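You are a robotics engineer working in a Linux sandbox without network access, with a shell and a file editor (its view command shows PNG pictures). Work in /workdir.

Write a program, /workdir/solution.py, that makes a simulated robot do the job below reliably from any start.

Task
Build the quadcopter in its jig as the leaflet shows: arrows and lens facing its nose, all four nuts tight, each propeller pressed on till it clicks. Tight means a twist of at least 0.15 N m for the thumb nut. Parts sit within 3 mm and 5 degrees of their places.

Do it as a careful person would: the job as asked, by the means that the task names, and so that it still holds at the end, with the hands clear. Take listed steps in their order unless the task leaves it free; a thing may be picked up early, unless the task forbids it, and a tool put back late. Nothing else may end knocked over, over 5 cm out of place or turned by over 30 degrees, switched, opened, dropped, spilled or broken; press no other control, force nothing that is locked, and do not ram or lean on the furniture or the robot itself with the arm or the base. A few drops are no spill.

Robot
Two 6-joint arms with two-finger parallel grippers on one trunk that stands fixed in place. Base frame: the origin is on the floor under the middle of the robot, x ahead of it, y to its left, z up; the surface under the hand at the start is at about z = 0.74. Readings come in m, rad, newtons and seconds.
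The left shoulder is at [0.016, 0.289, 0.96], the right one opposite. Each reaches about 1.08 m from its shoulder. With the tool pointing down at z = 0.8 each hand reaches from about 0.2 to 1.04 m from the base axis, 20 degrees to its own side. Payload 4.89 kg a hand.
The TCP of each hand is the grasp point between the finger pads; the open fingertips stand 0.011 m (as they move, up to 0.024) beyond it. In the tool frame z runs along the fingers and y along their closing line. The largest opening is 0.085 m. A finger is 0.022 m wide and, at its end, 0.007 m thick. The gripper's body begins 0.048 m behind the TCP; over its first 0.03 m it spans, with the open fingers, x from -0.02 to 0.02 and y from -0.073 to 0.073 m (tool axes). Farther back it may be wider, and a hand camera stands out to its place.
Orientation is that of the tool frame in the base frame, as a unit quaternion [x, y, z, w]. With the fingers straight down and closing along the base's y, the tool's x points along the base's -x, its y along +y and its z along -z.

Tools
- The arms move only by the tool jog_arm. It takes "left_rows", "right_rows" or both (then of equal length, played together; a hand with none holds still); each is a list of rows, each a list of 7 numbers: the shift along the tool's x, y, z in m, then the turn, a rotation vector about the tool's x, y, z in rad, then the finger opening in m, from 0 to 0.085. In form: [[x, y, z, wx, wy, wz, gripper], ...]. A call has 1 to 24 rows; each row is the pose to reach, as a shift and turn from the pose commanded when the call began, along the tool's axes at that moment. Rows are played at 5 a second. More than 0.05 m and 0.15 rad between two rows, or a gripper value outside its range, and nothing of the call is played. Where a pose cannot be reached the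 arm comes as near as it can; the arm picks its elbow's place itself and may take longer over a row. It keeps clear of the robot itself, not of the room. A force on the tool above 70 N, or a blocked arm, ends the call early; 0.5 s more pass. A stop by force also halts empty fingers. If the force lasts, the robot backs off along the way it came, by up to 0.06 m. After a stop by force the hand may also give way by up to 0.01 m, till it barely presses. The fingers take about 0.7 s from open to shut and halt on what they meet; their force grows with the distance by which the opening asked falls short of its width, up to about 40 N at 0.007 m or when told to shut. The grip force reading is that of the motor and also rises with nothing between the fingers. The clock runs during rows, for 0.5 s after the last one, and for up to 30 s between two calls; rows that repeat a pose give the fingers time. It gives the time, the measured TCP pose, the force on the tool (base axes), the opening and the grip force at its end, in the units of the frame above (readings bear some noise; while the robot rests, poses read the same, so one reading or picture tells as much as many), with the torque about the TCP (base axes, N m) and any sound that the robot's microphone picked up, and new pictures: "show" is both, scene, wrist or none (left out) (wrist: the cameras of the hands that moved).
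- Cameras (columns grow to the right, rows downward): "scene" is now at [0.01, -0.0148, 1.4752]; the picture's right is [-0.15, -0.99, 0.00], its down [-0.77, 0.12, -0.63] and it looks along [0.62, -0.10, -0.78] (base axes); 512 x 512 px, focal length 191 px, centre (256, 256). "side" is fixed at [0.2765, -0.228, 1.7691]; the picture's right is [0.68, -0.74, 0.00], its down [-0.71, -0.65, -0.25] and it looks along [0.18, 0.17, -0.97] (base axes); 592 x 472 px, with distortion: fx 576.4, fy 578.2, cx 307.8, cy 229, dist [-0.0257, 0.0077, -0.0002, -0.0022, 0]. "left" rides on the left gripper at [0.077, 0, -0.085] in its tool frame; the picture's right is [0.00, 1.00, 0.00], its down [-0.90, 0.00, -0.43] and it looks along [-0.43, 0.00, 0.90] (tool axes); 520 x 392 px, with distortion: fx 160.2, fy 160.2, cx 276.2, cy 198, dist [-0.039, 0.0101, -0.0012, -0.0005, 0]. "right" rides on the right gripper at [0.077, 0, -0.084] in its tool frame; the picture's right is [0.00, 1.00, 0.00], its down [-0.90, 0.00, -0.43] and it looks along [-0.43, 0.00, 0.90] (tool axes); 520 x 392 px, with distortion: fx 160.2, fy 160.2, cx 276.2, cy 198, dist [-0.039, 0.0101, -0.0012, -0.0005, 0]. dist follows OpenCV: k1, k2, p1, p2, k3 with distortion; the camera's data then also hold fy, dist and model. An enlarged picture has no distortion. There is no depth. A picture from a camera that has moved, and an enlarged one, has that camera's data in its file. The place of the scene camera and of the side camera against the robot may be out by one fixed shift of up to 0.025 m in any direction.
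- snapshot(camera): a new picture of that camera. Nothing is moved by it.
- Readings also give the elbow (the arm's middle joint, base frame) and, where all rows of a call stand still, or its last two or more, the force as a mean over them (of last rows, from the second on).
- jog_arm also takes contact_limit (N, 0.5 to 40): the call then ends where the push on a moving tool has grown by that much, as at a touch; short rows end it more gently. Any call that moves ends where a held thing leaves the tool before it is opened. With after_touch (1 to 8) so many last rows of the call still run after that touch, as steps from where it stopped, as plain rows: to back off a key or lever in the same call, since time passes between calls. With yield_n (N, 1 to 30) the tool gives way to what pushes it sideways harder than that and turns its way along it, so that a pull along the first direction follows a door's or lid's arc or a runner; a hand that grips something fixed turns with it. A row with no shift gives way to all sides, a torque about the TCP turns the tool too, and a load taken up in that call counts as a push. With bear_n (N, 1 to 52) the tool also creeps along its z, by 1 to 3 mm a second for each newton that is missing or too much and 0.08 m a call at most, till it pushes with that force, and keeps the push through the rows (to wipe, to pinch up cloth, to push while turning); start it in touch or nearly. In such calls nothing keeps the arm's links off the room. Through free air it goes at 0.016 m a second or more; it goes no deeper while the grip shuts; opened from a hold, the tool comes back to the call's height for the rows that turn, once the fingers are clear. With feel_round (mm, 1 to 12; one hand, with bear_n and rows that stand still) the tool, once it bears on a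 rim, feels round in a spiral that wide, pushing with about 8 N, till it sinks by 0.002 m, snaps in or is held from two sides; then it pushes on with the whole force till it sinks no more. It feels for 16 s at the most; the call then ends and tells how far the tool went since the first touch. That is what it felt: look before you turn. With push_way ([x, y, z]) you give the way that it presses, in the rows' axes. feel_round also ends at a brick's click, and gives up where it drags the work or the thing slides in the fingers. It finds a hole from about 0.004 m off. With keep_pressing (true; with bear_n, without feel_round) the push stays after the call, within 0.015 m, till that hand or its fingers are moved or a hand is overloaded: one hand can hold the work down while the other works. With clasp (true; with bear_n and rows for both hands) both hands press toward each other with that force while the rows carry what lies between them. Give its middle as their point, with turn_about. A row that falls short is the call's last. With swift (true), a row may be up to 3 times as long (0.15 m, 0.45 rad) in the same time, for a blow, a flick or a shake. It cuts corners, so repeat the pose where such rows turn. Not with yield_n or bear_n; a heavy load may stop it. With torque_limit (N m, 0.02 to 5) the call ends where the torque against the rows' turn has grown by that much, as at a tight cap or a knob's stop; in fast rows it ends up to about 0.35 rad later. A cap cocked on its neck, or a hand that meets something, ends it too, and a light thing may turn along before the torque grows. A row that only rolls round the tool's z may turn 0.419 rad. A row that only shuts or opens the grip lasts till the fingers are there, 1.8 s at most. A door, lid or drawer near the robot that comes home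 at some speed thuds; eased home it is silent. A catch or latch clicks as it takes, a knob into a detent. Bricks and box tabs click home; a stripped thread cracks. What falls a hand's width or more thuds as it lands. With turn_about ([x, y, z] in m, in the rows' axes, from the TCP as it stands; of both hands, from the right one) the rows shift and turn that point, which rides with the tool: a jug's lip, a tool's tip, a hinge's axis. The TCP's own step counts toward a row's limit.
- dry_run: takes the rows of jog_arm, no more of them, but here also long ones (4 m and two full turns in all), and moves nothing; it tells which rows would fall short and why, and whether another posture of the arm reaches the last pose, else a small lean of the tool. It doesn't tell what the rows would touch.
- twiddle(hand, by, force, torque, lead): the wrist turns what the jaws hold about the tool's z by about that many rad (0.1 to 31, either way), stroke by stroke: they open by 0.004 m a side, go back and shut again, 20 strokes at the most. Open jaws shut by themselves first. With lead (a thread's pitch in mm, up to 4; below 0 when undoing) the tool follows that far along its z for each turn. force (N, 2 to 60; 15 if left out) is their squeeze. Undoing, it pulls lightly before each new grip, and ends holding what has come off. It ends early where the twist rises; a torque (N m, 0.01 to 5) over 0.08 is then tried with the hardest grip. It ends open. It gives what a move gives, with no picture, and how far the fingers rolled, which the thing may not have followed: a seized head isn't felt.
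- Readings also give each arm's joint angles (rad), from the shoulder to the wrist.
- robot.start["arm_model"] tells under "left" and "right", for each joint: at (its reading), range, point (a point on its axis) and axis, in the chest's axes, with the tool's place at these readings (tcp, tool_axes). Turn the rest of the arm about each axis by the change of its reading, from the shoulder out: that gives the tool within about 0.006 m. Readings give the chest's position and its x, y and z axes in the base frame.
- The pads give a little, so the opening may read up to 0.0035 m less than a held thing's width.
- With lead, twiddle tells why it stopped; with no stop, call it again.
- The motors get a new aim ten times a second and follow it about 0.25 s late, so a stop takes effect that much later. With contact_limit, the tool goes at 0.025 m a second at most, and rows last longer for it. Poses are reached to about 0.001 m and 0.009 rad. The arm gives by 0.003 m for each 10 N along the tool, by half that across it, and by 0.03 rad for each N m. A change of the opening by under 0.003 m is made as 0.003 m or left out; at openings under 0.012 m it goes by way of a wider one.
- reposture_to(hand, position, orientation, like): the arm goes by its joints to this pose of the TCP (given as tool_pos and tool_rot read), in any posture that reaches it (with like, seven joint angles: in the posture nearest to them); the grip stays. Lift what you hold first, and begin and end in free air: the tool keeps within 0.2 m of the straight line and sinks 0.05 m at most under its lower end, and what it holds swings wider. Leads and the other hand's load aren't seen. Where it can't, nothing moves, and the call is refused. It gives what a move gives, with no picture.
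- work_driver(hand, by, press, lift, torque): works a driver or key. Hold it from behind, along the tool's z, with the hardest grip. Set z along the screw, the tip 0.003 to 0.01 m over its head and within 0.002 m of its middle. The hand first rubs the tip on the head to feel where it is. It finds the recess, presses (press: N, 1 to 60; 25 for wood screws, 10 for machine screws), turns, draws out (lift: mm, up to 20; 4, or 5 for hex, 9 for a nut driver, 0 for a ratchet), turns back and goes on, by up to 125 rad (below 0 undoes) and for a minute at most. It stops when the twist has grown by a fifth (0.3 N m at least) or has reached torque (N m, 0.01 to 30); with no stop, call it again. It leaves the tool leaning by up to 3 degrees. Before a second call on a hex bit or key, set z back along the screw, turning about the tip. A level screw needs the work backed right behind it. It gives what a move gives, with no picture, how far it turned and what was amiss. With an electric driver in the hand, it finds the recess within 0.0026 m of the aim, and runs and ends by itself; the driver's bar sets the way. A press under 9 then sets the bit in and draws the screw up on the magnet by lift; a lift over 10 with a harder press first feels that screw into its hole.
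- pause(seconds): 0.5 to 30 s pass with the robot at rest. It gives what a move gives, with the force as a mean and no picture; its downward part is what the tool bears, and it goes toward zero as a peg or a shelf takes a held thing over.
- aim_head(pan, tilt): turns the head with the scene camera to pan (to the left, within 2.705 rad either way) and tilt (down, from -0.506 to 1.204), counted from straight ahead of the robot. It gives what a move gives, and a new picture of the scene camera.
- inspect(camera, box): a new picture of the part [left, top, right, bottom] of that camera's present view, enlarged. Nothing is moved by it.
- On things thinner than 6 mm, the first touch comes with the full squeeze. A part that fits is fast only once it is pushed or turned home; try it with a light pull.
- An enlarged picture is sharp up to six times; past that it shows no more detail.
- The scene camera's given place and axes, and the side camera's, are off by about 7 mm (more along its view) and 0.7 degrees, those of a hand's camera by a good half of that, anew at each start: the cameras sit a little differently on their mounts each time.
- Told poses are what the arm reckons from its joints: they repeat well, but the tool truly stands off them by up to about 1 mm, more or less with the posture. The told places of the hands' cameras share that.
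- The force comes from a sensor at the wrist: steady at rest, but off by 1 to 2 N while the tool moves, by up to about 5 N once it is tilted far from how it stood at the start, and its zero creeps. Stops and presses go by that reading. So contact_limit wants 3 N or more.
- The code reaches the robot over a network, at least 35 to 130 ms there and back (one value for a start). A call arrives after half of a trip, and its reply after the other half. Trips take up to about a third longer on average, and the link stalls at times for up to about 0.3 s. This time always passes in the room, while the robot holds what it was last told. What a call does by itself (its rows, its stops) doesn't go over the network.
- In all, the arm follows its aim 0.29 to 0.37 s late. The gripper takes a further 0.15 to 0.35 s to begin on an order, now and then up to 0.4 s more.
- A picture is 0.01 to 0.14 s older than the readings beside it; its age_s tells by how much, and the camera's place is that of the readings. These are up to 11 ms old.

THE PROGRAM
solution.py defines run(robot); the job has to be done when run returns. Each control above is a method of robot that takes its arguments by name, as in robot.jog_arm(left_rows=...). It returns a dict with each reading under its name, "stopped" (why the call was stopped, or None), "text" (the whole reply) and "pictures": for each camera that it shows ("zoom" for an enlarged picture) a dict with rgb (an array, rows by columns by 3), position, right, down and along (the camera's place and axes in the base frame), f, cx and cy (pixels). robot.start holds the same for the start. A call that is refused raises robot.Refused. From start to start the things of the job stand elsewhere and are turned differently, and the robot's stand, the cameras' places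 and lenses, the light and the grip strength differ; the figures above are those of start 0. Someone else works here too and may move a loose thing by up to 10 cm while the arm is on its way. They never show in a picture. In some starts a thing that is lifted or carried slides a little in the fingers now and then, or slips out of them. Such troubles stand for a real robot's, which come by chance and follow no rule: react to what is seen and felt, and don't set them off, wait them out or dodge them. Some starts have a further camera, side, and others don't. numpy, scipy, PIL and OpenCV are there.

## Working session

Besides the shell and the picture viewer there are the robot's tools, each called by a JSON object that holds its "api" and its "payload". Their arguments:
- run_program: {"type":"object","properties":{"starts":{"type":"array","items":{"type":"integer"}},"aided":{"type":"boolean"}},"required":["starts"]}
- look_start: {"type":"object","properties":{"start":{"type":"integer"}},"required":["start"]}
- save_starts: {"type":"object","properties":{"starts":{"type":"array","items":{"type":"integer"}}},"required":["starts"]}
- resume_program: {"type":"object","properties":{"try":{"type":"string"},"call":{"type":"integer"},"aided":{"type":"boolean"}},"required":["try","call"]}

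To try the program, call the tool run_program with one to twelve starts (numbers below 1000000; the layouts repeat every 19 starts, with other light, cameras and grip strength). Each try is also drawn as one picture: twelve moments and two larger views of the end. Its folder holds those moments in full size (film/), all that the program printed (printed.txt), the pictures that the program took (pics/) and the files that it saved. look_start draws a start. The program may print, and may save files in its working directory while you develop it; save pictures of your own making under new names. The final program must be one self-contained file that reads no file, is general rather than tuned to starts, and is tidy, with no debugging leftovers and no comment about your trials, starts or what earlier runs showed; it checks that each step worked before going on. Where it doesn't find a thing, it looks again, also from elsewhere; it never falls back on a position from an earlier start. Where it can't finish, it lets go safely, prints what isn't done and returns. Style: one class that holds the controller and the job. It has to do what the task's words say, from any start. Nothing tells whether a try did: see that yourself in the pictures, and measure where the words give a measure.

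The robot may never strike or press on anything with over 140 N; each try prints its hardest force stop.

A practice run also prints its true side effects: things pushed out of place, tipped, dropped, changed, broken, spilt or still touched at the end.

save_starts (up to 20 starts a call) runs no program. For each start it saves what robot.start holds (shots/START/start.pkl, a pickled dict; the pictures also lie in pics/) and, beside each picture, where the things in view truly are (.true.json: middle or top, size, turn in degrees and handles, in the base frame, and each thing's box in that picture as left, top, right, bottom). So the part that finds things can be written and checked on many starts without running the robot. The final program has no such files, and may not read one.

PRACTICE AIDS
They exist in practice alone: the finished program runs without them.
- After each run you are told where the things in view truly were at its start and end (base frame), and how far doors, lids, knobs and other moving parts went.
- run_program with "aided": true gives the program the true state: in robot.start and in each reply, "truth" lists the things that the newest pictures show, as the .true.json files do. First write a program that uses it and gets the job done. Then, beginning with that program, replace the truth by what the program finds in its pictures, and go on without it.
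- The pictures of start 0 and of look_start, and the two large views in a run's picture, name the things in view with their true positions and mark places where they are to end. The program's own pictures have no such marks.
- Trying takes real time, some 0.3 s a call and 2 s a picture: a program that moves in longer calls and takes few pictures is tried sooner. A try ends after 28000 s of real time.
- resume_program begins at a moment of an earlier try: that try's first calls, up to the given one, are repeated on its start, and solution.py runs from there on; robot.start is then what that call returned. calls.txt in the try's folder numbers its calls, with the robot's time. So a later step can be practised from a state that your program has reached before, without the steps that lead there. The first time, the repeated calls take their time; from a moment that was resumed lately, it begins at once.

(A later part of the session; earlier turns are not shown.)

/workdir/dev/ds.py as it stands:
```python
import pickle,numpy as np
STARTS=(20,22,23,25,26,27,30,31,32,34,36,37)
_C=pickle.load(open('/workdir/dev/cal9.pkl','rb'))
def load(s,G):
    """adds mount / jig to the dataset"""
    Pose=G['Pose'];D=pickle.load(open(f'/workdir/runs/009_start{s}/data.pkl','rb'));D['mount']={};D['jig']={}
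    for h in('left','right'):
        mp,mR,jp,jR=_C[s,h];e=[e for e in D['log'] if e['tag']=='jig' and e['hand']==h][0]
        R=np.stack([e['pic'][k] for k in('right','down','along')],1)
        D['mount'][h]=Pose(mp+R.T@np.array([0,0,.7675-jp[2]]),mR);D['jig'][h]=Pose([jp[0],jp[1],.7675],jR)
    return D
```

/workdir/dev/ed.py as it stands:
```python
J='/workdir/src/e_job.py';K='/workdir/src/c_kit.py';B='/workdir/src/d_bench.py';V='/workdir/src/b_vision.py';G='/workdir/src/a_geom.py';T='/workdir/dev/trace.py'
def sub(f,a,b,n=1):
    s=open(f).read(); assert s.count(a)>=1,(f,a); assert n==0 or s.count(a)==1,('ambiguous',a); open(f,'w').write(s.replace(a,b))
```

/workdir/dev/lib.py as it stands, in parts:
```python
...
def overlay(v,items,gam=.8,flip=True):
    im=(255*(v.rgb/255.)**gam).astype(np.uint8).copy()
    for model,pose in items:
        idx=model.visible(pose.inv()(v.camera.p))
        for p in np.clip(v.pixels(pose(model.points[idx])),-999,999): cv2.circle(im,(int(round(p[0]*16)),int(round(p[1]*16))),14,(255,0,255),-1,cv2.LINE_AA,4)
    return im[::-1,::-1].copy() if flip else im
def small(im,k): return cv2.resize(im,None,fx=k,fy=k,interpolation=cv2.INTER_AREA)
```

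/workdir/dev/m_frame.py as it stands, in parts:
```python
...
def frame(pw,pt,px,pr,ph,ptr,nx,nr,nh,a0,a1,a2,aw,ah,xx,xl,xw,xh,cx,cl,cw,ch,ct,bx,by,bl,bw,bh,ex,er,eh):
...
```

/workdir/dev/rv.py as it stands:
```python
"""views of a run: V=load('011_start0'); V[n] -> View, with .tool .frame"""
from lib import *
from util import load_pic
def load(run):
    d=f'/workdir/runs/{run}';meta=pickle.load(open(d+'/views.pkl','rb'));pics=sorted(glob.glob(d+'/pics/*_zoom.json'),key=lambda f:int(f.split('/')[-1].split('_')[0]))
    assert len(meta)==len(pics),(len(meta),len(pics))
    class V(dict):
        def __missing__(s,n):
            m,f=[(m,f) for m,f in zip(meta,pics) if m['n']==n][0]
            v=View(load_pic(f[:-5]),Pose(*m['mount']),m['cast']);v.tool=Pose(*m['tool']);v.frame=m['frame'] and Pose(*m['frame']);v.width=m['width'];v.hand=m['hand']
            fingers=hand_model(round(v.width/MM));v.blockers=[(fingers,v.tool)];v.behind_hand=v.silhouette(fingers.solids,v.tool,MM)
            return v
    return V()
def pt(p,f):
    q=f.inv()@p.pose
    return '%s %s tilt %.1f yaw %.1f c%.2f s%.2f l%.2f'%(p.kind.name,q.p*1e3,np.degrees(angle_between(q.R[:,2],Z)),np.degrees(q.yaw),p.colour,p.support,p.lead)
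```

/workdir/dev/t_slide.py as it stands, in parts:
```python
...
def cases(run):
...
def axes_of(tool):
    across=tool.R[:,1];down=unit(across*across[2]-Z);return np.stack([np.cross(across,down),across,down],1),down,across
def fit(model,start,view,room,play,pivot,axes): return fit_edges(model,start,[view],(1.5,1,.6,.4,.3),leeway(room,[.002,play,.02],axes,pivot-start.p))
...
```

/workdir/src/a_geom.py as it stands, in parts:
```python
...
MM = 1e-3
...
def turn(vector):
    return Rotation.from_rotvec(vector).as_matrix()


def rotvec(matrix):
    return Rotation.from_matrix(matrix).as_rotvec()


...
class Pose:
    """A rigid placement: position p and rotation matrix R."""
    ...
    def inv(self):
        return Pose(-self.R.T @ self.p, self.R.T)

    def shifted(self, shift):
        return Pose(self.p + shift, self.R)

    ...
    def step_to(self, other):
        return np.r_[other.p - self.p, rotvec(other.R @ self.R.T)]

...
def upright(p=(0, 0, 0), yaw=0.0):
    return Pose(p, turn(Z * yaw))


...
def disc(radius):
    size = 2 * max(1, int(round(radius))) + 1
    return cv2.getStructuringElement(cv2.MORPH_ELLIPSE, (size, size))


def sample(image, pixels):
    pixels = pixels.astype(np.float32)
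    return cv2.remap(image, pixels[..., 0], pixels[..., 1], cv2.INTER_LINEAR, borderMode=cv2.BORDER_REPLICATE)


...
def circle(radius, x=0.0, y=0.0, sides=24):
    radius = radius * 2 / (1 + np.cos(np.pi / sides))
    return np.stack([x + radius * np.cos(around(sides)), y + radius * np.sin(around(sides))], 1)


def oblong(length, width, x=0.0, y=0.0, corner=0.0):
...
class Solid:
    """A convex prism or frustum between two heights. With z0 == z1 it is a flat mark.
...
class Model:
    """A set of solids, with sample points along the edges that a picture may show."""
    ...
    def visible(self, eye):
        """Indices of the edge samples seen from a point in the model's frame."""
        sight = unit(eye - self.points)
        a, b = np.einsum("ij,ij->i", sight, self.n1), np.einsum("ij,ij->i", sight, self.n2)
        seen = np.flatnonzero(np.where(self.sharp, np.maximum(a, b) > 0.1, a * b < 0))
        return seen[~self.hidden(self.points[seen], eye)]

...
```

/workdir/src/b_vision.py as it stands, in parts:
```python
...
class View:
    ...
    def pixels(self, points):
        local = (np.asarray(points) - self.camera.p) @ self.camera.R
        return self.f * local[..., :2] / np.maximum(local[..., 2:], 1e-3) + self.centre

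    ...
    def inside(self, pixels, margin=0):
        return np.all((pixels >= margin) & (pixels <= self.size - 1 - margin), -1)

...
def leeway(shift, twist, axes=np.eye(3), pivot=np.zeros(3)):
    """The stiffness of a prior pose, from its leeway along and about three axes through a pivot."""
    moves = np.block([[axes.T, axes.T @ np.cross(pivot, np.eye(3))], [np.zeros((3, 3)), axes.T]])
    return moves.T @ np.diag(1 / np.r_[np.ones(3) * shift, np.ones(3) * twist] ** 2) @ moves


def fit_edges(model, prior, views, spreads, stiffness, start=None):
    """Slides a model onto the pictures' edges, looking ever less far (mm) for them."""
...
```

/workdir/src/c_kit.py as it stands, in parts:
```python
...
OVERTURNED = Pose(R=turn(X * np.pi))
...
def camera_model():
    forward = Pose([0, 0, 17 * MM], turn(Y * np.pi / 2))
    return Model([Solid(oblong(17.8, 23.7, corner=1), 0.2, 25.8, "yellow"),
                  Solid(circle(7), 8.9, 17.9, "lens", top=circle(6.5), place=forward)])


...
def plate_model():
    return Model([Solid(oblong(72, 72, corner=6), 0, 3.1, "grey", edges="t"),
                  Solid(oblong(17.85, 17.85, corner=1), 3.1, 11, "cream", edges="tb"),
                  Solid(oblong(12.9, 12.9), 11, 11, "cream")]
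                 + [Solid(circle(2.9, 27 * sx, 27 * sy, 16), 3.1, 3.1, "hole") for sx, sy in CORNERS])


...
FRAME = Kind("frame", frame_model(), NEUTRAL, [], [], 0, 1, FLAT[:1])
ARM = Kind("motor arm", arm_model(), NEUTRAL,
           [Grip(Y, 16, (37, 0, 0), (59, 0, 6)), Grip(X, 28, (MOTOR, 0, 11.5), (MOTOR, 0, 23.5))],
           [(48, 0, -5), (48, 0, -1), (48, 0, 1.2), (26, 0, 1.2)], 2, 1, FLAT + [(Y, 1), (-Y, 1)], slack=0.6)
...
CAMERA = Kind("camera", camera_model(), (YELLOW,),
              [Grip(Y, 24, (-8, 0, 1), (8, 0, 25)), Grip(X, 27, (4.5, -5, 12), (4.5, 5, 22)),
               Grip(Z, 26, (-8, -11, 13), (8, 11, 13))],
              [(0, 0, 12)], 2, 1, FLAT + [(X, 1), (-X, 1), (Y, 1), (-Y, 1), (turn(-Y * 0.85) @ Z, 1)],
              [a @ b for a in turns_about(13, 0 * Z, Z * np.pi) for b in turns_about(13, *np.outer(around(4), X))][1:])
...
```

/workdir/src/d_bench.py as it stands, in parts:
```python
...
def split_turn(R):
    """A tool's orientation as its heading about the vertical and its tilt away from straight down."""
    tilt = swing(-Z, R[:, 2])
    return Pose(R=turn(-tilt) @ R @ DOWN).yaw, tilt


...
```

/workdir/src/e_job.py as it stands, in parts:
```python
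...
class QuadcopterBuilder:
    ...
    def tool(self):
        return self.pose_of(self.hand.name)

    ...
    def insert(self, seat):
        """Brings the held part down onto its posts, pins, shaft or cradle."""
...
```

```bash
cd /workdir && cat > dev/t_slide3.py <<'E'
import sys
runs=sys.argv[1:];sys.argv=sys.argv[:1]
from t_slide import *
for run in runs:
    V=load(run)
    for (kind,p,_,yaw),g,n in cases(run):
        a,b=V[g],V[n];model=kind.model;pose0=a.frame@upright(p,yaw)
        ax,down,_=axes_of(a.tool);loc=a.tool.inv()(pose0(model.centre*(kind is not ARM)+X*.048*(kind is ARM)));pose0=pose0.shifted(-a.tool.R[:,1]*loc[1])
        pose,s1=fit(model,pose0,a,[1.5*MM,MM,.05*MM],.001,a.tool(Z*.018),ax);d1=(pose.p-pose0.p)@a.tool.R*1e3
        exp=b.tool@a.tool.inv()@pose;ax,down,across=axes_of(b.tool);piv=b.tool(Z*.018)
        q,s2=fit(model,exp,b,[1.5*MM,MM,.05*MM],.001,piv,ax);d2=(q.p-exp.p)@b.tool.R*1e3
        r,s3=fit(model,exp,b,[.15*MM,.4*MM,2*MM],.1,piv,ax)
        print(run[9:],n,kind.name.split()[-1]+('' if kind not in (CAMERA,ARM) else '+' if pose.R[:,0]@a.tool.R[:,0]>0 else '-'),' '.join('%.2f'%x for x in [*d1[:2],*d2[:2],s2,s3,(r(model.centre)-exp(model.centre))@down*1e3,np.degrees(exp.step_to(r)[3:]@across)]),flush=True)
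E
cd dev && (python t_slide3.py 014_start69 014_start76 014_start82 014_start85 014_start86 014_start90 > /tmp/sl1.txt 2>&1 & python t_slide3.py 014_start89 014_start91 014_start92 014_start93 014_start78 > /tmp/sl2.txt 2>&1; wait); cat /tmp/sl1.txt /tmp/sl2.txt | python -c "
import sys,numpy as np,collections
D=collections.defaultdict(list)
for l in sys.stdin:
    w=l.split()
    try: D[w[2]].append((w[0],w[1],*map(float,w[3:])))
    except: print(l[:200])
np.set_printoptions(precision=2,suppress=True,linewidth=200)
print('cols: grip dx dy | lift dx dy | s pinned, s loose | slide, pitch')
for k,v in D.items():
    a=np.array([x[2:] for x in v]);print(k,len(a),'mean',a.mean(0),'sd',a.std(0)[[0,1,2,3,6,7]])
    print('    ',[(x[0],x[1],x[4],x[8],x[9]) for x in v if abs(x[8])>1.5 or abs(x[9])>1.6 or abs(x[4])>.9])
"
```

```text
cols: grip dx dy | lift dx dy | s pinned, s loose | slide, pitch
arm- 29 mean [ 0.01 -0.03 -0.05  0.01  0.43  0.44 -0.03 -0.11] sd [0.17 0.46 0.41 0.35 0.47 0.86]
     [('69', '119', -1.14, -1.39, 0.84), ('89', '111', -0.14, 0.47, 3.21)]
arm+ 15 mean [ 0.01 -0.24  0.18  0.27  0.35  0.36  0.25 -0.25] sd [0.22 0.43 0.47 0.4  0.49 0.68]
     [('69', '192', 1.04, 1.31, -0.46), ('93', '144', 0.89, 0.91, -2.52)]
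controller 15 mean [ 0.06  0.18  0.01 -0.09  0.52  0.52  0.14  0.08] sd [0.18 0.26 0.37 0.51 0.38 0.69]
     []
camera- 14 mean [ 0.03  0.1   0.63 -0.21  0.45  0.49  0.81 -0.96] sd [0.22 0.51 0.79 0.42 1.06 2.2 ]
     [('69', '290', 0.97, 1.09, -1.81), ('76', '290', 1.19, 1.49, -1.5), ('76', '322', 0.04, 0.3, -1.95), ('82', '293', 1.36, 1.7, -1.7), ('82', '324', 0.11, 0.22, -1.71), ('85', '331', 2.39, 3.59, 6.5), ('85', '363', 1.79, 1.95, -1.27), ('86', '344', 0.63, 0.69, -2.1), ('90', '280', 0.05, 0.22, -1.77), ('89', '275', 0.39, 0.41, -1.94), ('91', '272', -0.04, -0.08, -2.31), ('93', '314', 0.54, 0.67, -2.16)]
sleeve 44 mean [-0.37  0.1  -0.06 -0.03  0.52  0.54 -0.01 -0.15] sd [0.36 0.4  0.27 0.34 0.37 0.92]
     [('82', '402', -0.19, -0.28, 3.37), ('92', '450', -0.0, -0.29, 1.62)]
plate 10 mean [-0.12  0.1  -0.18 -0.    0.52  0.54 -0.25  0.04] sd [0.2  0.39 0.2  0.23 0.32 0.17]
     []
nut 40 mean [-0.28  0.12 -0.05 -0.01  0.73  0.74 -0.06  0.83] sd [0.32 0.38 0.25 0.28 0.32 0.65]
     [('89', '457', -0.19, -0.24, 1.67), ('92', '559', 0.05, 0.29, 1.77)]
propeller 43 mean [ 0.15 -0.02  0.04  0.09  0.33  0.33 -0.04 -0.86] sd [0.28 0.34 0.33 0.37 0.5  0.81]
     [('69', '745', 0.16, -0.07, -2.39), ('82', '733', 0.11, 0.31, -1.84), ('86', '682', -0.35, -0.18, -1.69), ('89', '617', -0.3, -0.38, -2.06), ('89', '655', -0.44, -1.2, -2.72), ('89', '686', 0.24, -0.97, -2.39), ('92', '763', 0.39, 0.4, -2.09), ('92', '793', -0.12, -0.64, -1.68), ('78', '708', 0.01, 0.05, -2.43)]
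camera+ 1 mean [-0.02 -0.38  0.74  0.4   0.44  0.46  1.   -1.44] sd [0. 0. 0. 0. 0. 0.]
     []
```

```bash
cd /workdir/dev && grep -n "def overlay" -A10 lib.py | head -24; cat > t_x.py <<'E'
import sys;sys.argv=sys.argv[:1]
from t_slide import *
ims=[]
for run,nn in (('014_start82',293),('014_start85',363)):
    V=load(run)
    for (kind,p,_,yaw),g,n in cases(run):
        if n!=nn: continue
        a,b=V[g],V[n];model=kind.model;pose0=a.frame@upright(p,yaw)
        ax,down,_=axes_of(a.tool);loc=a.tool.inv()(pose0(model.centre));pose0=pose0.shifted(-a.tool.R[:,1]*loc[1])
        pose,s1=fit(model,pose0,a,[1.5*MM,MM,.05*MM],.001,a.tool(Z*.018),ax)
        exp=b.tool@a.tool.inv()@pose;ax,down,across=axes_of(b.tool);piv=b.tool(Z*.018)
        q,s2=fit(model,exp,b,[1.5*MM,MM,.05*MM],.001,piv,ax)
        print((a.tool.inv()@pose).p*1e3,(b.tool.inv()@q).p*1e3,a.width,b.width,(a.tool.inv()@a.camera).p*1e3,(b.tool.inv()@b.camera).p*1e3)
        for v,P in ((a,pose),(b,exp),(b,q)):
            im=v.rgb.copy()
            for x in v.pixels(P(model.points[model.visible(P.inv()(v.camera.p))])): cv2.circle(im,(int(x[0]*16),int(x[1]*16)),10,(255,0,255),-1,16,4)
            ims.append(cv2.resize(im[::-1,::-1,::-1][50:350,130:390],None,fx=1.8,fy=1.8))
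cv2.imwrite('../view/m.png',np.vstack([np.hstack(ims[:3]),np.hstack(ims[3:])]))
E
python t_x.py
```

```text
15:def overlay(v,items,gam=.8,flip=True):
16-    im=(255*(v.rgb/255.)**gam).astype(np.uint8).copy()
17-    for model,pose in items:
18-        idx=model.visible(pose.inv()(v.camera.p))
19-        for p in np.clip(v.pixels(pose(model.points[idx])),-999,999): cv2.circle(im,(int(round(p[0]*16)),int(round(p[1]*16))),14,(255,0,255),-1,cv2.LINE_AA,4)
20-    return im[::-1,::-1].copy() if flip else im
21-def small(im,k): return cv2.resize(im,None,fx=k,fy=k,interpolation=cv2.INTER_AREA)
[-0.37  0.54 35.56] [ 0.99 -0.43 35.58] 0.0239 0.0239 [ 77.48  -0.39 -83.71] [ 78.51  -0.72 -83.44]
[-0.49 -0.71 35.65] [ 1.3  -0.93 35.68] 0.0241 0.0241 [ 76.68   2.45 -87.43] [ 76.98   2.28 -87.52]
```

View /workdir/view/m.png

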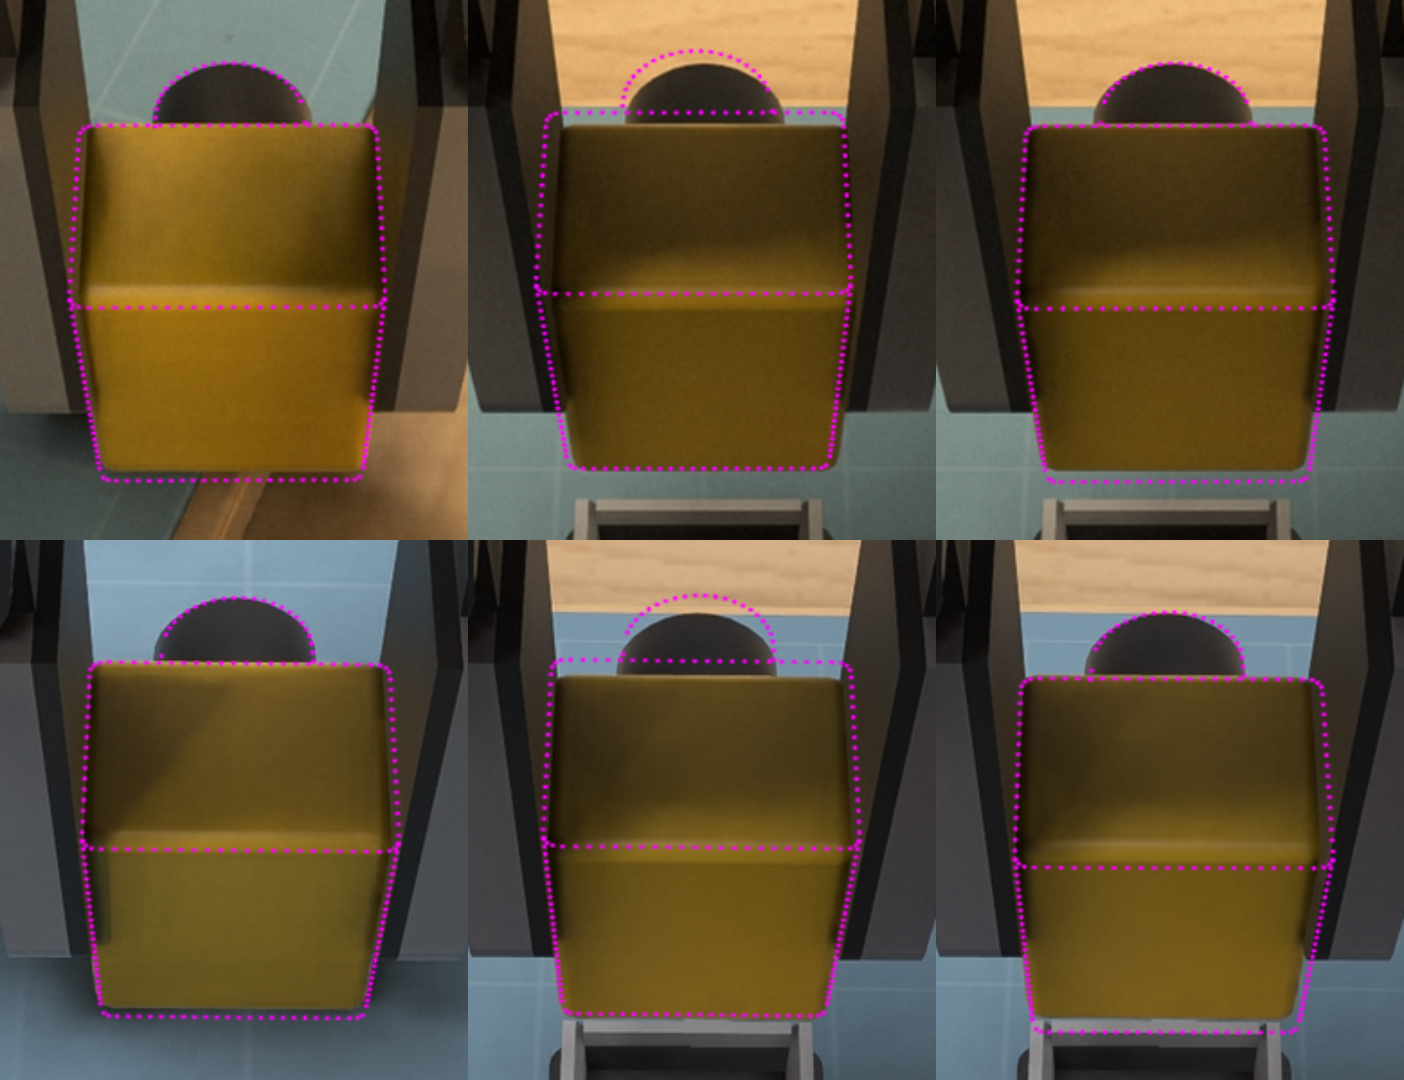

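```bash
cd /workdir/dev && cat > t_x.py <<'E'
from rv import *
import json,re,collections
np.set_printoptions(precision=2,suppress=True)
D=collections.defaultdict(list)
for run in ('014_start82','014_start85','014_start69','014_start91'):
    d=f'/workdir/runs/{run}';meta=pickle.load(open(d+'/views.pkl','rb'));pics=sorted(glob.glob(d+'/pics/*_zoom.json'),key=lambda f:int(f.split('/')[-1].split('_')[0]))
    tags={int(f.split('/')[-1][1:5]):f.split('/')[-1][6:].split('_')[0].split('.')[0] for f in glob.glob(d+'/s0*.jpg')}
    R=[]
    for m,f in zip(meta,pics):
        j=json.load(open(f));told=Pose(j['position'],Rotation.from_matrix(np.stack([j['right'],j['down'],j['along']],1)).as_matrix())
        R.append((m['hand'],tags.get(m['n'],'other'),Pose(*m['tool']).inv()@told,j.get('age_s')))
    for h in ('left','right'):
        P=[r for r in R if r[0]==h];med=np.median([r[2].p for r in P],0)
        for r in P: D[r[1]].append(np.linalg.norm(r[2].p-med)*1e3)
    print(run,'age',np.percentile([r[3] for r in R],[0,50,100]))
for k,v in D.items(): print(k,len(v),np.percentile(v,[50,75,90,100]))
print(j.keys())
E
python t_x.py; head -12 ../runs/014_start82/calls.txt | cut -c1-150
```

```text
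014_start82 age [0.01 0.03 0.05]
014_start85 age [0.02 0.03 0.05]
014_start69 age [0.02 0.04 0.06]
014_start91 age [0.02 0.04 0.06]
other 181 [0.37 0.5  0.66 1.13]
id 92 [0.32 0.41 0.55 0.86]
idno 22 [0.45 0.51 0.62 0.74]
loc 242 [0.39 0.56 0.69 1.27]
grip 107 [0.36 0.56 0.71 1.08]
held 85 [0.33 0.46 0.61 0.9 ]
seat 82 [0.33 0.46 0.59 0.82]
track 56 [0.26 0.39 0.44 0.59]
fail 5 [0.27 0.3  0.53 0.68]
shaft 16 [0.38 0.49 0.54 0.71]
dict_keys(['position', 'right', 'down', 'along', 'f', 'cx', 'cy', 'age_s'])
1 2.5 s jog_arm
2 4.7 s jog_arm
3 5.8 s aim_head
4 6.7 s jog_arm
5 10.2 s jog_arm
6 10.2 s inspect
7 14.7 s jog_arm
8 14.8 s inspect
9 20.3 s jog_arm
10 21.4 s jog_arm
11 21.4 s inspect
12 24.7 s jog_arm
```

```bash
cd /workdir/dev && cat > t_x.py <<'E'
from rv import *
import json,re,collections
np.set_printoptions(precision=2,suppress=True,linewidth=200)
run='014_start82'
d=f'/workdir/runs/{run}';meta=pickle.load(open(d+'/views.pkl','rb'));pics=sorted(glob.glob(d+'/pics/*_zoom.json'),key=lambda f:int(f.split('/')[-1].split('_')[0]))
tags={int(f.split('/')[-1][1:5]):f.split('/')[-1][6:].split('_')[0].split('.')[0] for f in glob.glob(d+'/s0*.jpg')}
R=[]
for m,f in zip(meta,pics):
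    j=json.load(open(f));told=Pose(j['position'],Rotation.from_matrix(np.stack([j['right'],j['down'],j['along']],1)).as_matrix())
    if m['hand']=='right': R.append((m['n'],tags.get(m['n'],'other'),Pose(*m['tool']).inv()@told,Pose(*m['tool']),j))
med=np.median([r[2].p for r in R],0)
print(R[5][4],R[5][3].p*1e3,Rotation.from_matrix(R[5][3].R).as_quat()*1000)
for r in R[:8]+R[40:62]: print(r[0],r[1],(r[2].p-med)*1e3,1e3*rotvec(r[2].R@R[0][2].R.T),'base',r[3].R@(r[2].p-med)*1e3,'tool',r[3].p*1e3,'yaw %.2f'%split_turn(r[3].R)[0])
E
python t_x.py
```

```text
{'position': [0.3798, -0.1202, 1.05], 'right': [-0.0015, 1.0, -0.0019], 'down': [0.9041, 0.002, 0.4274], 'along': [0.4274, -0.0011, -0.9041], 'f': 922.2, 'cx': 763.4, 'cy': 14.8, 'age_s': 0.033} [ 456.8 -120.4  963.8] [   0. 1000.    0.   -1.]
6 other [-0.13 -0.43 -0.17] [0. 0. 0.] base [ 0.13 -0.43  0.17] tool [572.  -14.2 967.7] yaw 0.00
8 other [-0.6  -0.05  0.18] [ 2.5  -0.54 -0.56] base [-0.01 -0.6  -0.18] tool [511.2 -33.8 862.6] yaw -1.50
11 other [-0.09  0.41 -0.2 ] [ 1.58 -0.    0.59] base [-0.4   0.12  0.2 ] tool [511.6  -0.2 883.7] yaw 1.50
13 other [-0.02 -0.09 -0.31] [ 1.21 -0.58 -0.06] base [ 0.02 -0.09  0.31] tool [568.8 -18.4 882.2] yaw -0.00
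21 other [ 0.01  0.16 -0.06] [2.55 0.34 0.87] base [-0.01  0.16  0.06] tool [ 456.8 -120.4  963.8] yaw 0.00
22 id [ 0.01  0.26 -0.16] [3.14 0.56 0.74] base [-0.01  0.26  0.16] tool [ 456.8 -120.4  963.8] yaw 0.00
23 id [ 0.01  0.26 -0.16] [3.05 0.56 0.72] base [-0.01  0.26  0.16] tool [ 456.8 -120.4  963.8] yaw 0.00
24 id [ 0.01  0.26 -0.16] [3.04 0.43 0.72] base [-0.01  0.26  0.16] tool [ 456.8 -120.4  963.8] yaw 0.00
273 other [-0.6   0.95 -0.  ] [2.08 0.36 3.  ] base [-1.11  0.22  0.01] tool [632.1 -31.6 881. ] yaw 1.94
278 loc [-0.51 -0.18  0.11] [ 1.  -0.2  1.3] base [ 0.02 -0.54 -0.11] tool [650.8 -82.8 843.5] yaw -1.19
282 loc [-0.46  0.45 -0.14] [-0.45 -0.34  0.92] base [-0.59  0.26  0.14] tool [ 661.  -108.2  833.8] yaw 1.95
290 grip [-0.52  0.32 -0.04] [-0.56 -0.3   1.13] base [-0.49  0.36  0.04] tool [ 661.4 -107.9  789.4] yaw 1.95
293 held [ 0.51 -0.    0.24] [ 1.77 -0.12  0.52] base [-0.51 -0.   -0.24] tool [565.7 -21.4 853.7] yaw 0.01
303 other [ 0.05 -0.24 -0.06] [0.65 1.62 0.91] base [-0.05 -0.24  0.06] tool [615.1 -21.4 947.2] yaw -0.00
306 loc [ 0.24 -0.06 -0.02] [ 1.79 -1.1   0.84] base [-0.24 -0.06  0.02] tool [ 684.5 -183.3  879.8] yaw -0.00
307 other [ 0.24 -0.06  0.08] [ 2.29 -1.15  0.74] base [-0.24 -0.06 -0.08] tool [ 684.5 -183.3  879.8] yaw -0.00
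311 loc [-0.55  0.18  0.27] [ 0.76 -1.19  1.53] base [-0.56  0.12 -0.27] tool [ 624.6 -194.1  844.6] yaw 2.62
314 loc [ 0.04 -0.09  0.38] [2.45 0.47 1.63] base [-0.04 -0.09 -0.38] tool [ 601.4 -183.1  834.8] yaw 0.00
321 grip [-0.06  0.11 -0.02] [2.36 0.58 1.35] base [0.06 0.11 0.02] tool [ 601.2 -183.3  789.4] yaw 0.00
324 held [ 0.36 -0.13 -0.15] [ 1.48 -0.31  0.23] base [-0.36 -0.12  0.16] tool [565.9 -20.3 853.8] yaw -0.01
331 seat [0.12 0.36 0.11] [ 3.19 -0.13  0.8 ] base [-0.12  0.36 -0.11] tool [568.2 -21.1 845.4] yaw 0.00
333 track [ 0.15 -0.01  0.45] [ 1.89 -1.78  0.98] base [-0.15 -0.01 -0.44] tool [567.9 -20.2 940.2] yaw -0.00
447 loc [ 0.08  0.02 -0.01] [ 1.95 -2.22  1.17] base [-0.08  0.02  0.01] tool [ 683.2 -301.6  879.6] yaw -0.00
448 other [ 0.08  0.22 -0.01] [ 1.62 -2.69  1.25] base [-0.08  0.22  0.01] tool [ 683.2 -301.6  879.6] yaw -0.00
451 loc [ 0.01 -0.18  0.24] [ 1.76 -0.24  0.39] base [-0.01 -0.18 -0.24] tool [ 606.  -301.   833.7] yaw -0.00
460 grip [ 0.01 -0.18  0.04] [ 1.07 -0.65  0.44] base [-0.01 -0.18 -0.04] tool [ 605.1 -300.8  789.7] yaw -0.00
463 held [-0.06 -0.08 -0.12] [0.71 0.19 0.58] base [ 0.06 -0.08  0.12] tool [510.8 -20.1 844.3] yaw 0.00
469 seat [-0.16 -0.31 -0.12] [ 1.87 -0.16  0.64] base [ 0.16 -0.31  0.12] tool [509.9 -20.9 868.6] yaw 0.00
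471 track [ 0.23 -0.01  0.1 ] [ 2.25 -0.52  0.1 ] base [-0.23 -0.01 -0.1 ] tool [568.8 -21.1 939.7] yaw -0.00
474 loc [0.17 0.45 0.23] [1.18 0.09 1.8 ] base [-0.37  0.3  -0.23] tool [546.4 -93.3 875.2] yaw 0.52
```

```bash
cd /workdir/dev && cat > t_x.py <<'E'
from rv import *
import json,re,collections
np.set_printoptions(precision=2,suppress=True,linewidth=200)
A=[]
for run in ('014_start82','014_start76','014_start69','014_start85','014_start92'):
    V=load(run);ns=sorted(int(f.split('/')[-1][1:5]) for f in glob.glob(f'/workdir/runs/{run}/s*_track.jpg'))
    vs=[V[n] for n in ns];vs=[v for v in vs if v.hand=='right'][-9:]
    f=vs[0].frame;x,y=np.mgrid[-.11:.11:.0004,-.14:.14:.0004];G=np.dstack([x+f.p[0],y+f.p[1],0*x+f.p[2]-.0135])
    mask=(((np.abs(x)>.08)&(np.abs(y)<.03))|((np.abs(y)>.06)&(np.abs(x)<.03))).astype(np.uint8)
    def rect(v):
        g=sample(v.tone.sum(2),v.pixels(G));return (g-cv2.GaussianBlur(g,(0,0),6)).astype(np.float32),mask&v.inside(v.pixels(G),5)&(sample(cv2.dilate(v.behind_hand.astype(np.uint8),disc(15)),v.pixels(G))==0)
    ref,m0=rect(vs[0]);R=[]
    for v in vs:
        im,m=rect(v)
        try: c,W=cv2.findTransformECC(np.clip(ref,-.03,.03),np.clip(im,-.03,.03),np.eye(2,3,dtype=np.float32),cv2.MOTION_TRANSLATION,(3,100,1e-5),(m&m0).astype(np.uint8),3)
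        except cv2.error: continue
        tool2=v.told.p+v.told.R@((vs[0].told.inv()@vs[0].tool).p)
        R.append(np.r_[c,W[1,2]*.4,W[0,2]*.4,(tool2-v.tool.p)[:2]*1e3])
    R=np.array(R);R[:,1:]-=R[:,1:].mean(0);A.append(R);print(run,R[:,0].min(),'ground shift sd',R[:,1:3].std(0),'cam-tool sd',R[:,3:].std(0))
R=np.concatenate(A);print('slope',[np.polyfit(R[:,3+k],R[:,1+k],1)[0] for k in (0,1)],'resid if tool',(R[:,1:3]-R[:,3:]).std(0),'if cam',R[:,1:3].std(0))
E
python t_x.py
```

```text
014_start82 0.6380282593294844 ground shift sd [0.19 0.09] cam-tool sd [0.12 0.15]
014_start76 0.7403928326929624 ground shift sd [0.15 0.16] cam-tool sd [0.14 0.14]
014_start69 0.48730048776174384 ground shift sd [0.1  0.11] cam-tool sd [0.13 0.15]
014_start85 0.8312196778479058 ground shift sd [0.17 0.09] cam-tool sd [0.17 0.1 ]
014_start92 0.5732066200815354 ground shift sd [0.04 0.07] cam-tool sd [0.15 0.15]
slope [np.float64(0.5452317890595234), np.float64(0.36846425883230804)] resid if tool [0.13 0.13] if cam [0.14 0.11]
```

```bash
cd /workdir && python - <<'E'
import sys;sys.path.insert(0,'dev')
from ed import *
sub(K,'''    return Model([Solid(oblong(17.8, 23.7, corner=1), 0.2, 25.8, "yellow"),
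                  Solid(circle(7), 8.9, 17.9, "lens", top=circle(6.5), place=forward)])''',
'''    body, face = oblong(18, 24, corner=1.8), oblong(15.9, 21.9, corner=0.75)
    return Model([Solid(body, 1.05, 24.95, "yellow", edges="s"),
                  Solid(body, 24.95, 26, "yellow", top=face, edges="tb"),
                  Solid(face, 0, 1.05, "yellow", top=body, edges="tb"),
                  Solid(circle(7), 8.9, 17.9, "lens", top=circle(6.5), place=forward)])''')
sub(K,'''                  Solid(oblong(12.9, 12.9), 11, 11, "cream")]
                 + [Solid(circle(2.9, 27 * sx, 27 * sy, 16), 3.1, 3.1, "hole") for sx, sy in CORNERS])''',
'''                  Solid(oblong(12.9, 12.9), 11, 11, "cream"),
                  Solid(oblong(72, 72, corner=6), 0, 0, "grey", place=OVERTURNED)]
                 + [Solid(circle(2.9, 27 * sx, 27 * sy, 16), z, z, "hole", place=side)
                    for sx, sy in CORNERS for z, side in ((3.1, Pose()), (0, OVERTURNED))])''')
E
cd dev && sed -i 's/exp=b.tool@a.tool.inv()@pose/exp=b.told@a.told.inv()@pose/' t_slide3.py && cat > sl3sum.py <<'E'
import sys,numpy as np,collections
D=collections.defaultdict(list)
for l in sys.stdin:
    w=l.split()
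    try: D[w[2]].append((w[0],w[1],*map(float,w[3:])))
    except: print(l[:200])
np.set_printoptions(precision=2,suppress=True,linewidth=200)
print('cols: grip dx dy | lift dx dy | s pinned, s loose | slide, pitch')
for k,v in D.items():
    a=np.array([x[2:] for x in v]);print(k,len(a),'mean',a.mean(0),'sd',a.std(0)[[0,1,2,3,6,7]])
    print('    ',[(x[0],x[1],x[4],x[8],x[9]) for x in v if abs(x[8])>1 or abs(x[9])>2.5 or abs(x[4])>.6])
E
(python t_slide3.py 014_start69 014_start76 014_start82 014_start85 014_start86 014_start90 > /tmp/sl1.txt 2>&1 & python t_slide3.py 014_start89 014_start91 014_start92 014_start93 014_start78 > /tmp/sl2.txt 2>&1; wait); cat /tmp/sl1.txt /tmp/sl2.txt | python sl3sum.py
```

```text
cols: grip dx dy | lift dx dy | s pinned, s loose | slide, pitch
arm- 29 mean [ 0.01 -0.03 -0.08  0.    0.44  0.45 -0.11 -0.25] sd [0.17 0.46 0.08 0.08 0.11 0.26]
     []
arm+ 15 mean [ 0.01 -0.24  0.1   0.1   0.36  0.37  0.06 -0.31] sd [0.22 0.43 0.16 0.24 0.15 0.59]
     [('93', '144', 0.68, 0.4, -2.49)]
controller 15 mean [ 0.06  0.18 -0.02  0.01  0.52  0.53  0.06  0.08] sd [0.18 0.26 0.04 0.04 0.12 0.72]
     []
camera- 14 mean [-0.53  0.14  0.28 -0.09  0.42  0.44  0.61  0.69] sd [0.2  0.55 0.63 0.18 1.17 0.52]
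     [('85', '331', 2.32, 4.41, 2.1), ('85', '363', 1.04, 1.87, 1.42)]
sleeve 44 mean [-0.37  0.1  -0.02 -0.02  0.52  0.53  0.04 -0.09] sd [0.36 0.4  0.07 0.17 0.17 0.95]
     [('82', '402', -0.1, -0.17, 3.41)]
plate 10 mean [-0.12  0.1  -0.    0.    0.53  0.55 -0.02  0.02] sd [0.2  0.39 0.03 0.01 0.21 0.14]
     []
nut 40 mean [-0.28  0.12 -0.01  0.01  0.73  0.74 -0.02  0.81] sd [0.32 0.38 0.05 0.03 0.13 0.62]
     []
propeller 43 mean [ 0.15 -0.02  0.02 -0.04  0.33  0.34  0.   -0.94] sd [0.28 0.34 0.17 0.15 0.4  0.87]
     [('69', '804', -0.15, -1.01, -1.7), ('89', '655', -0.19, -1.04, -2.52), ('89', '686', -0.01, -0.83, -2.75), ('92', '763', 0.29, 0.48, -2.58)]
camera+ 1 mean [-0.54 -0.28 -0.03  0.26  0.4   0.43 -0.57 -0.15] sd [0. 0. 0. 0. 0. 0.]
     []
```

```bash
cd /workdir/dev && cat > t_x.py <<'E'
from rv import *
np.set_printoptions(precision=2,suppress=True,linewidth=200)
fw=Pose([0,0,17*MM],turn(Y*np.pi/2));lens=Solid(circle(7),8.9,17.9,"lens",top=circle(6.5),place=fw)
def ch(c,et="tb",eb="tb"):
    body,face=oblong(18,24,corner=1.7*c),oblong(18-2*c,24-2*c,corner=.7*c)
    return Model([Solid(body,c,26-c,"yellow",edges="s"),Solid(body,26-c,26,"yellow",top=face,edges=et),Solid(face,0,c,"yellow",top=body,edges=eb),lens])
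def box(a,b): return Model([Solid(oblong(18-2*a,24-2*a,corner=1.5),b,26-b,"yellow"),lens])
M={'old':Model([Solid(oblong(17.8,23.7,corner=1),.2,25.8,"yellow"),lens]),'c1.05':ch(1.05),'c.8':ch(.8),'c1.3':ch(1.3),'box.3/.5':box(.3,.5),'nolens':Model(ch(1.05).solids[:3])}
R={k:[] for k in M};ims=[]
for f in sorted(glob.glob('/workdir/runs/014*/s*_seat_camera.jpg')):
    run=f.split('/')[-2];v=load(run)[int(f.split('/')[-1][1:5])];p=v.frame@upright(X*.055)
    cr=Model([s for s in FRAME.model.solids[3:5]]);v.blockers.append((Model([FRAME.model.solids[3]]),v.frame))
    for k,m in M.items():
        q,s=fit_edges(m,p,[v],(2,1.5,1,.6,.4),leeway([2*MM,2*MM,.02*MM],[.0005,.0005,.05]));R[k].append(np.r_[(v.frame.inv()@q).p[:2]*1e3,s])
        if k=='c1.05' and len(ims)<3: ims.append(small(overlay(v,[(m,q)])[40:350,130:390],1.8))
for k,r in R.items(): print(k,np.mean(r,0),np.std(r,0),np.array(r)[:,0])
cv2.imwrite('../view/m.png',np.hstack(ims)[...,::-1])
E
python t_x.py
```

```text
old [55.07  0.06  0.6 ] [0.62 0.27 0.05] [54.7  55.06 56.83 55.23 55.04 54.47 55.1  55.23 54.45 55.04 54.57]
c1.05 [55.47  0.07  0.47] [0.36 0.25 0.04] [55.12 55.74 56.19 55.69 55.54 54.93 55.61 55.62 55.09 55.54 55.05]
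c.8 [55.37  0.07  0.5 ] [0.43 0.25 0.04] [55.02 55.57 56.41 55.58 55.39 54.81 55.45 55.53 54.97 55.4  54.92]
c1.3 [55.66  0.06  0.47] [0.32 0.25 0.03] [55.32 56.01 56.08 55.92 55.73 55.15 55.81 55.85 55.38 55.78 55.18]
box.3/.5 [55.17  0.05  0.58] [0.55 0.28 0.04] [54.77 55.36 56.68 55.33 55.14 54.56 55.16 55.32 54.74 55.11 54.68]
nolens [55.56  0.08  0.46] [0.35 0.24 0.04] [55.24 55.78 56.22 55.79 55.64 55.04 55.73 55.75 55.13 55.65 55.15]
```

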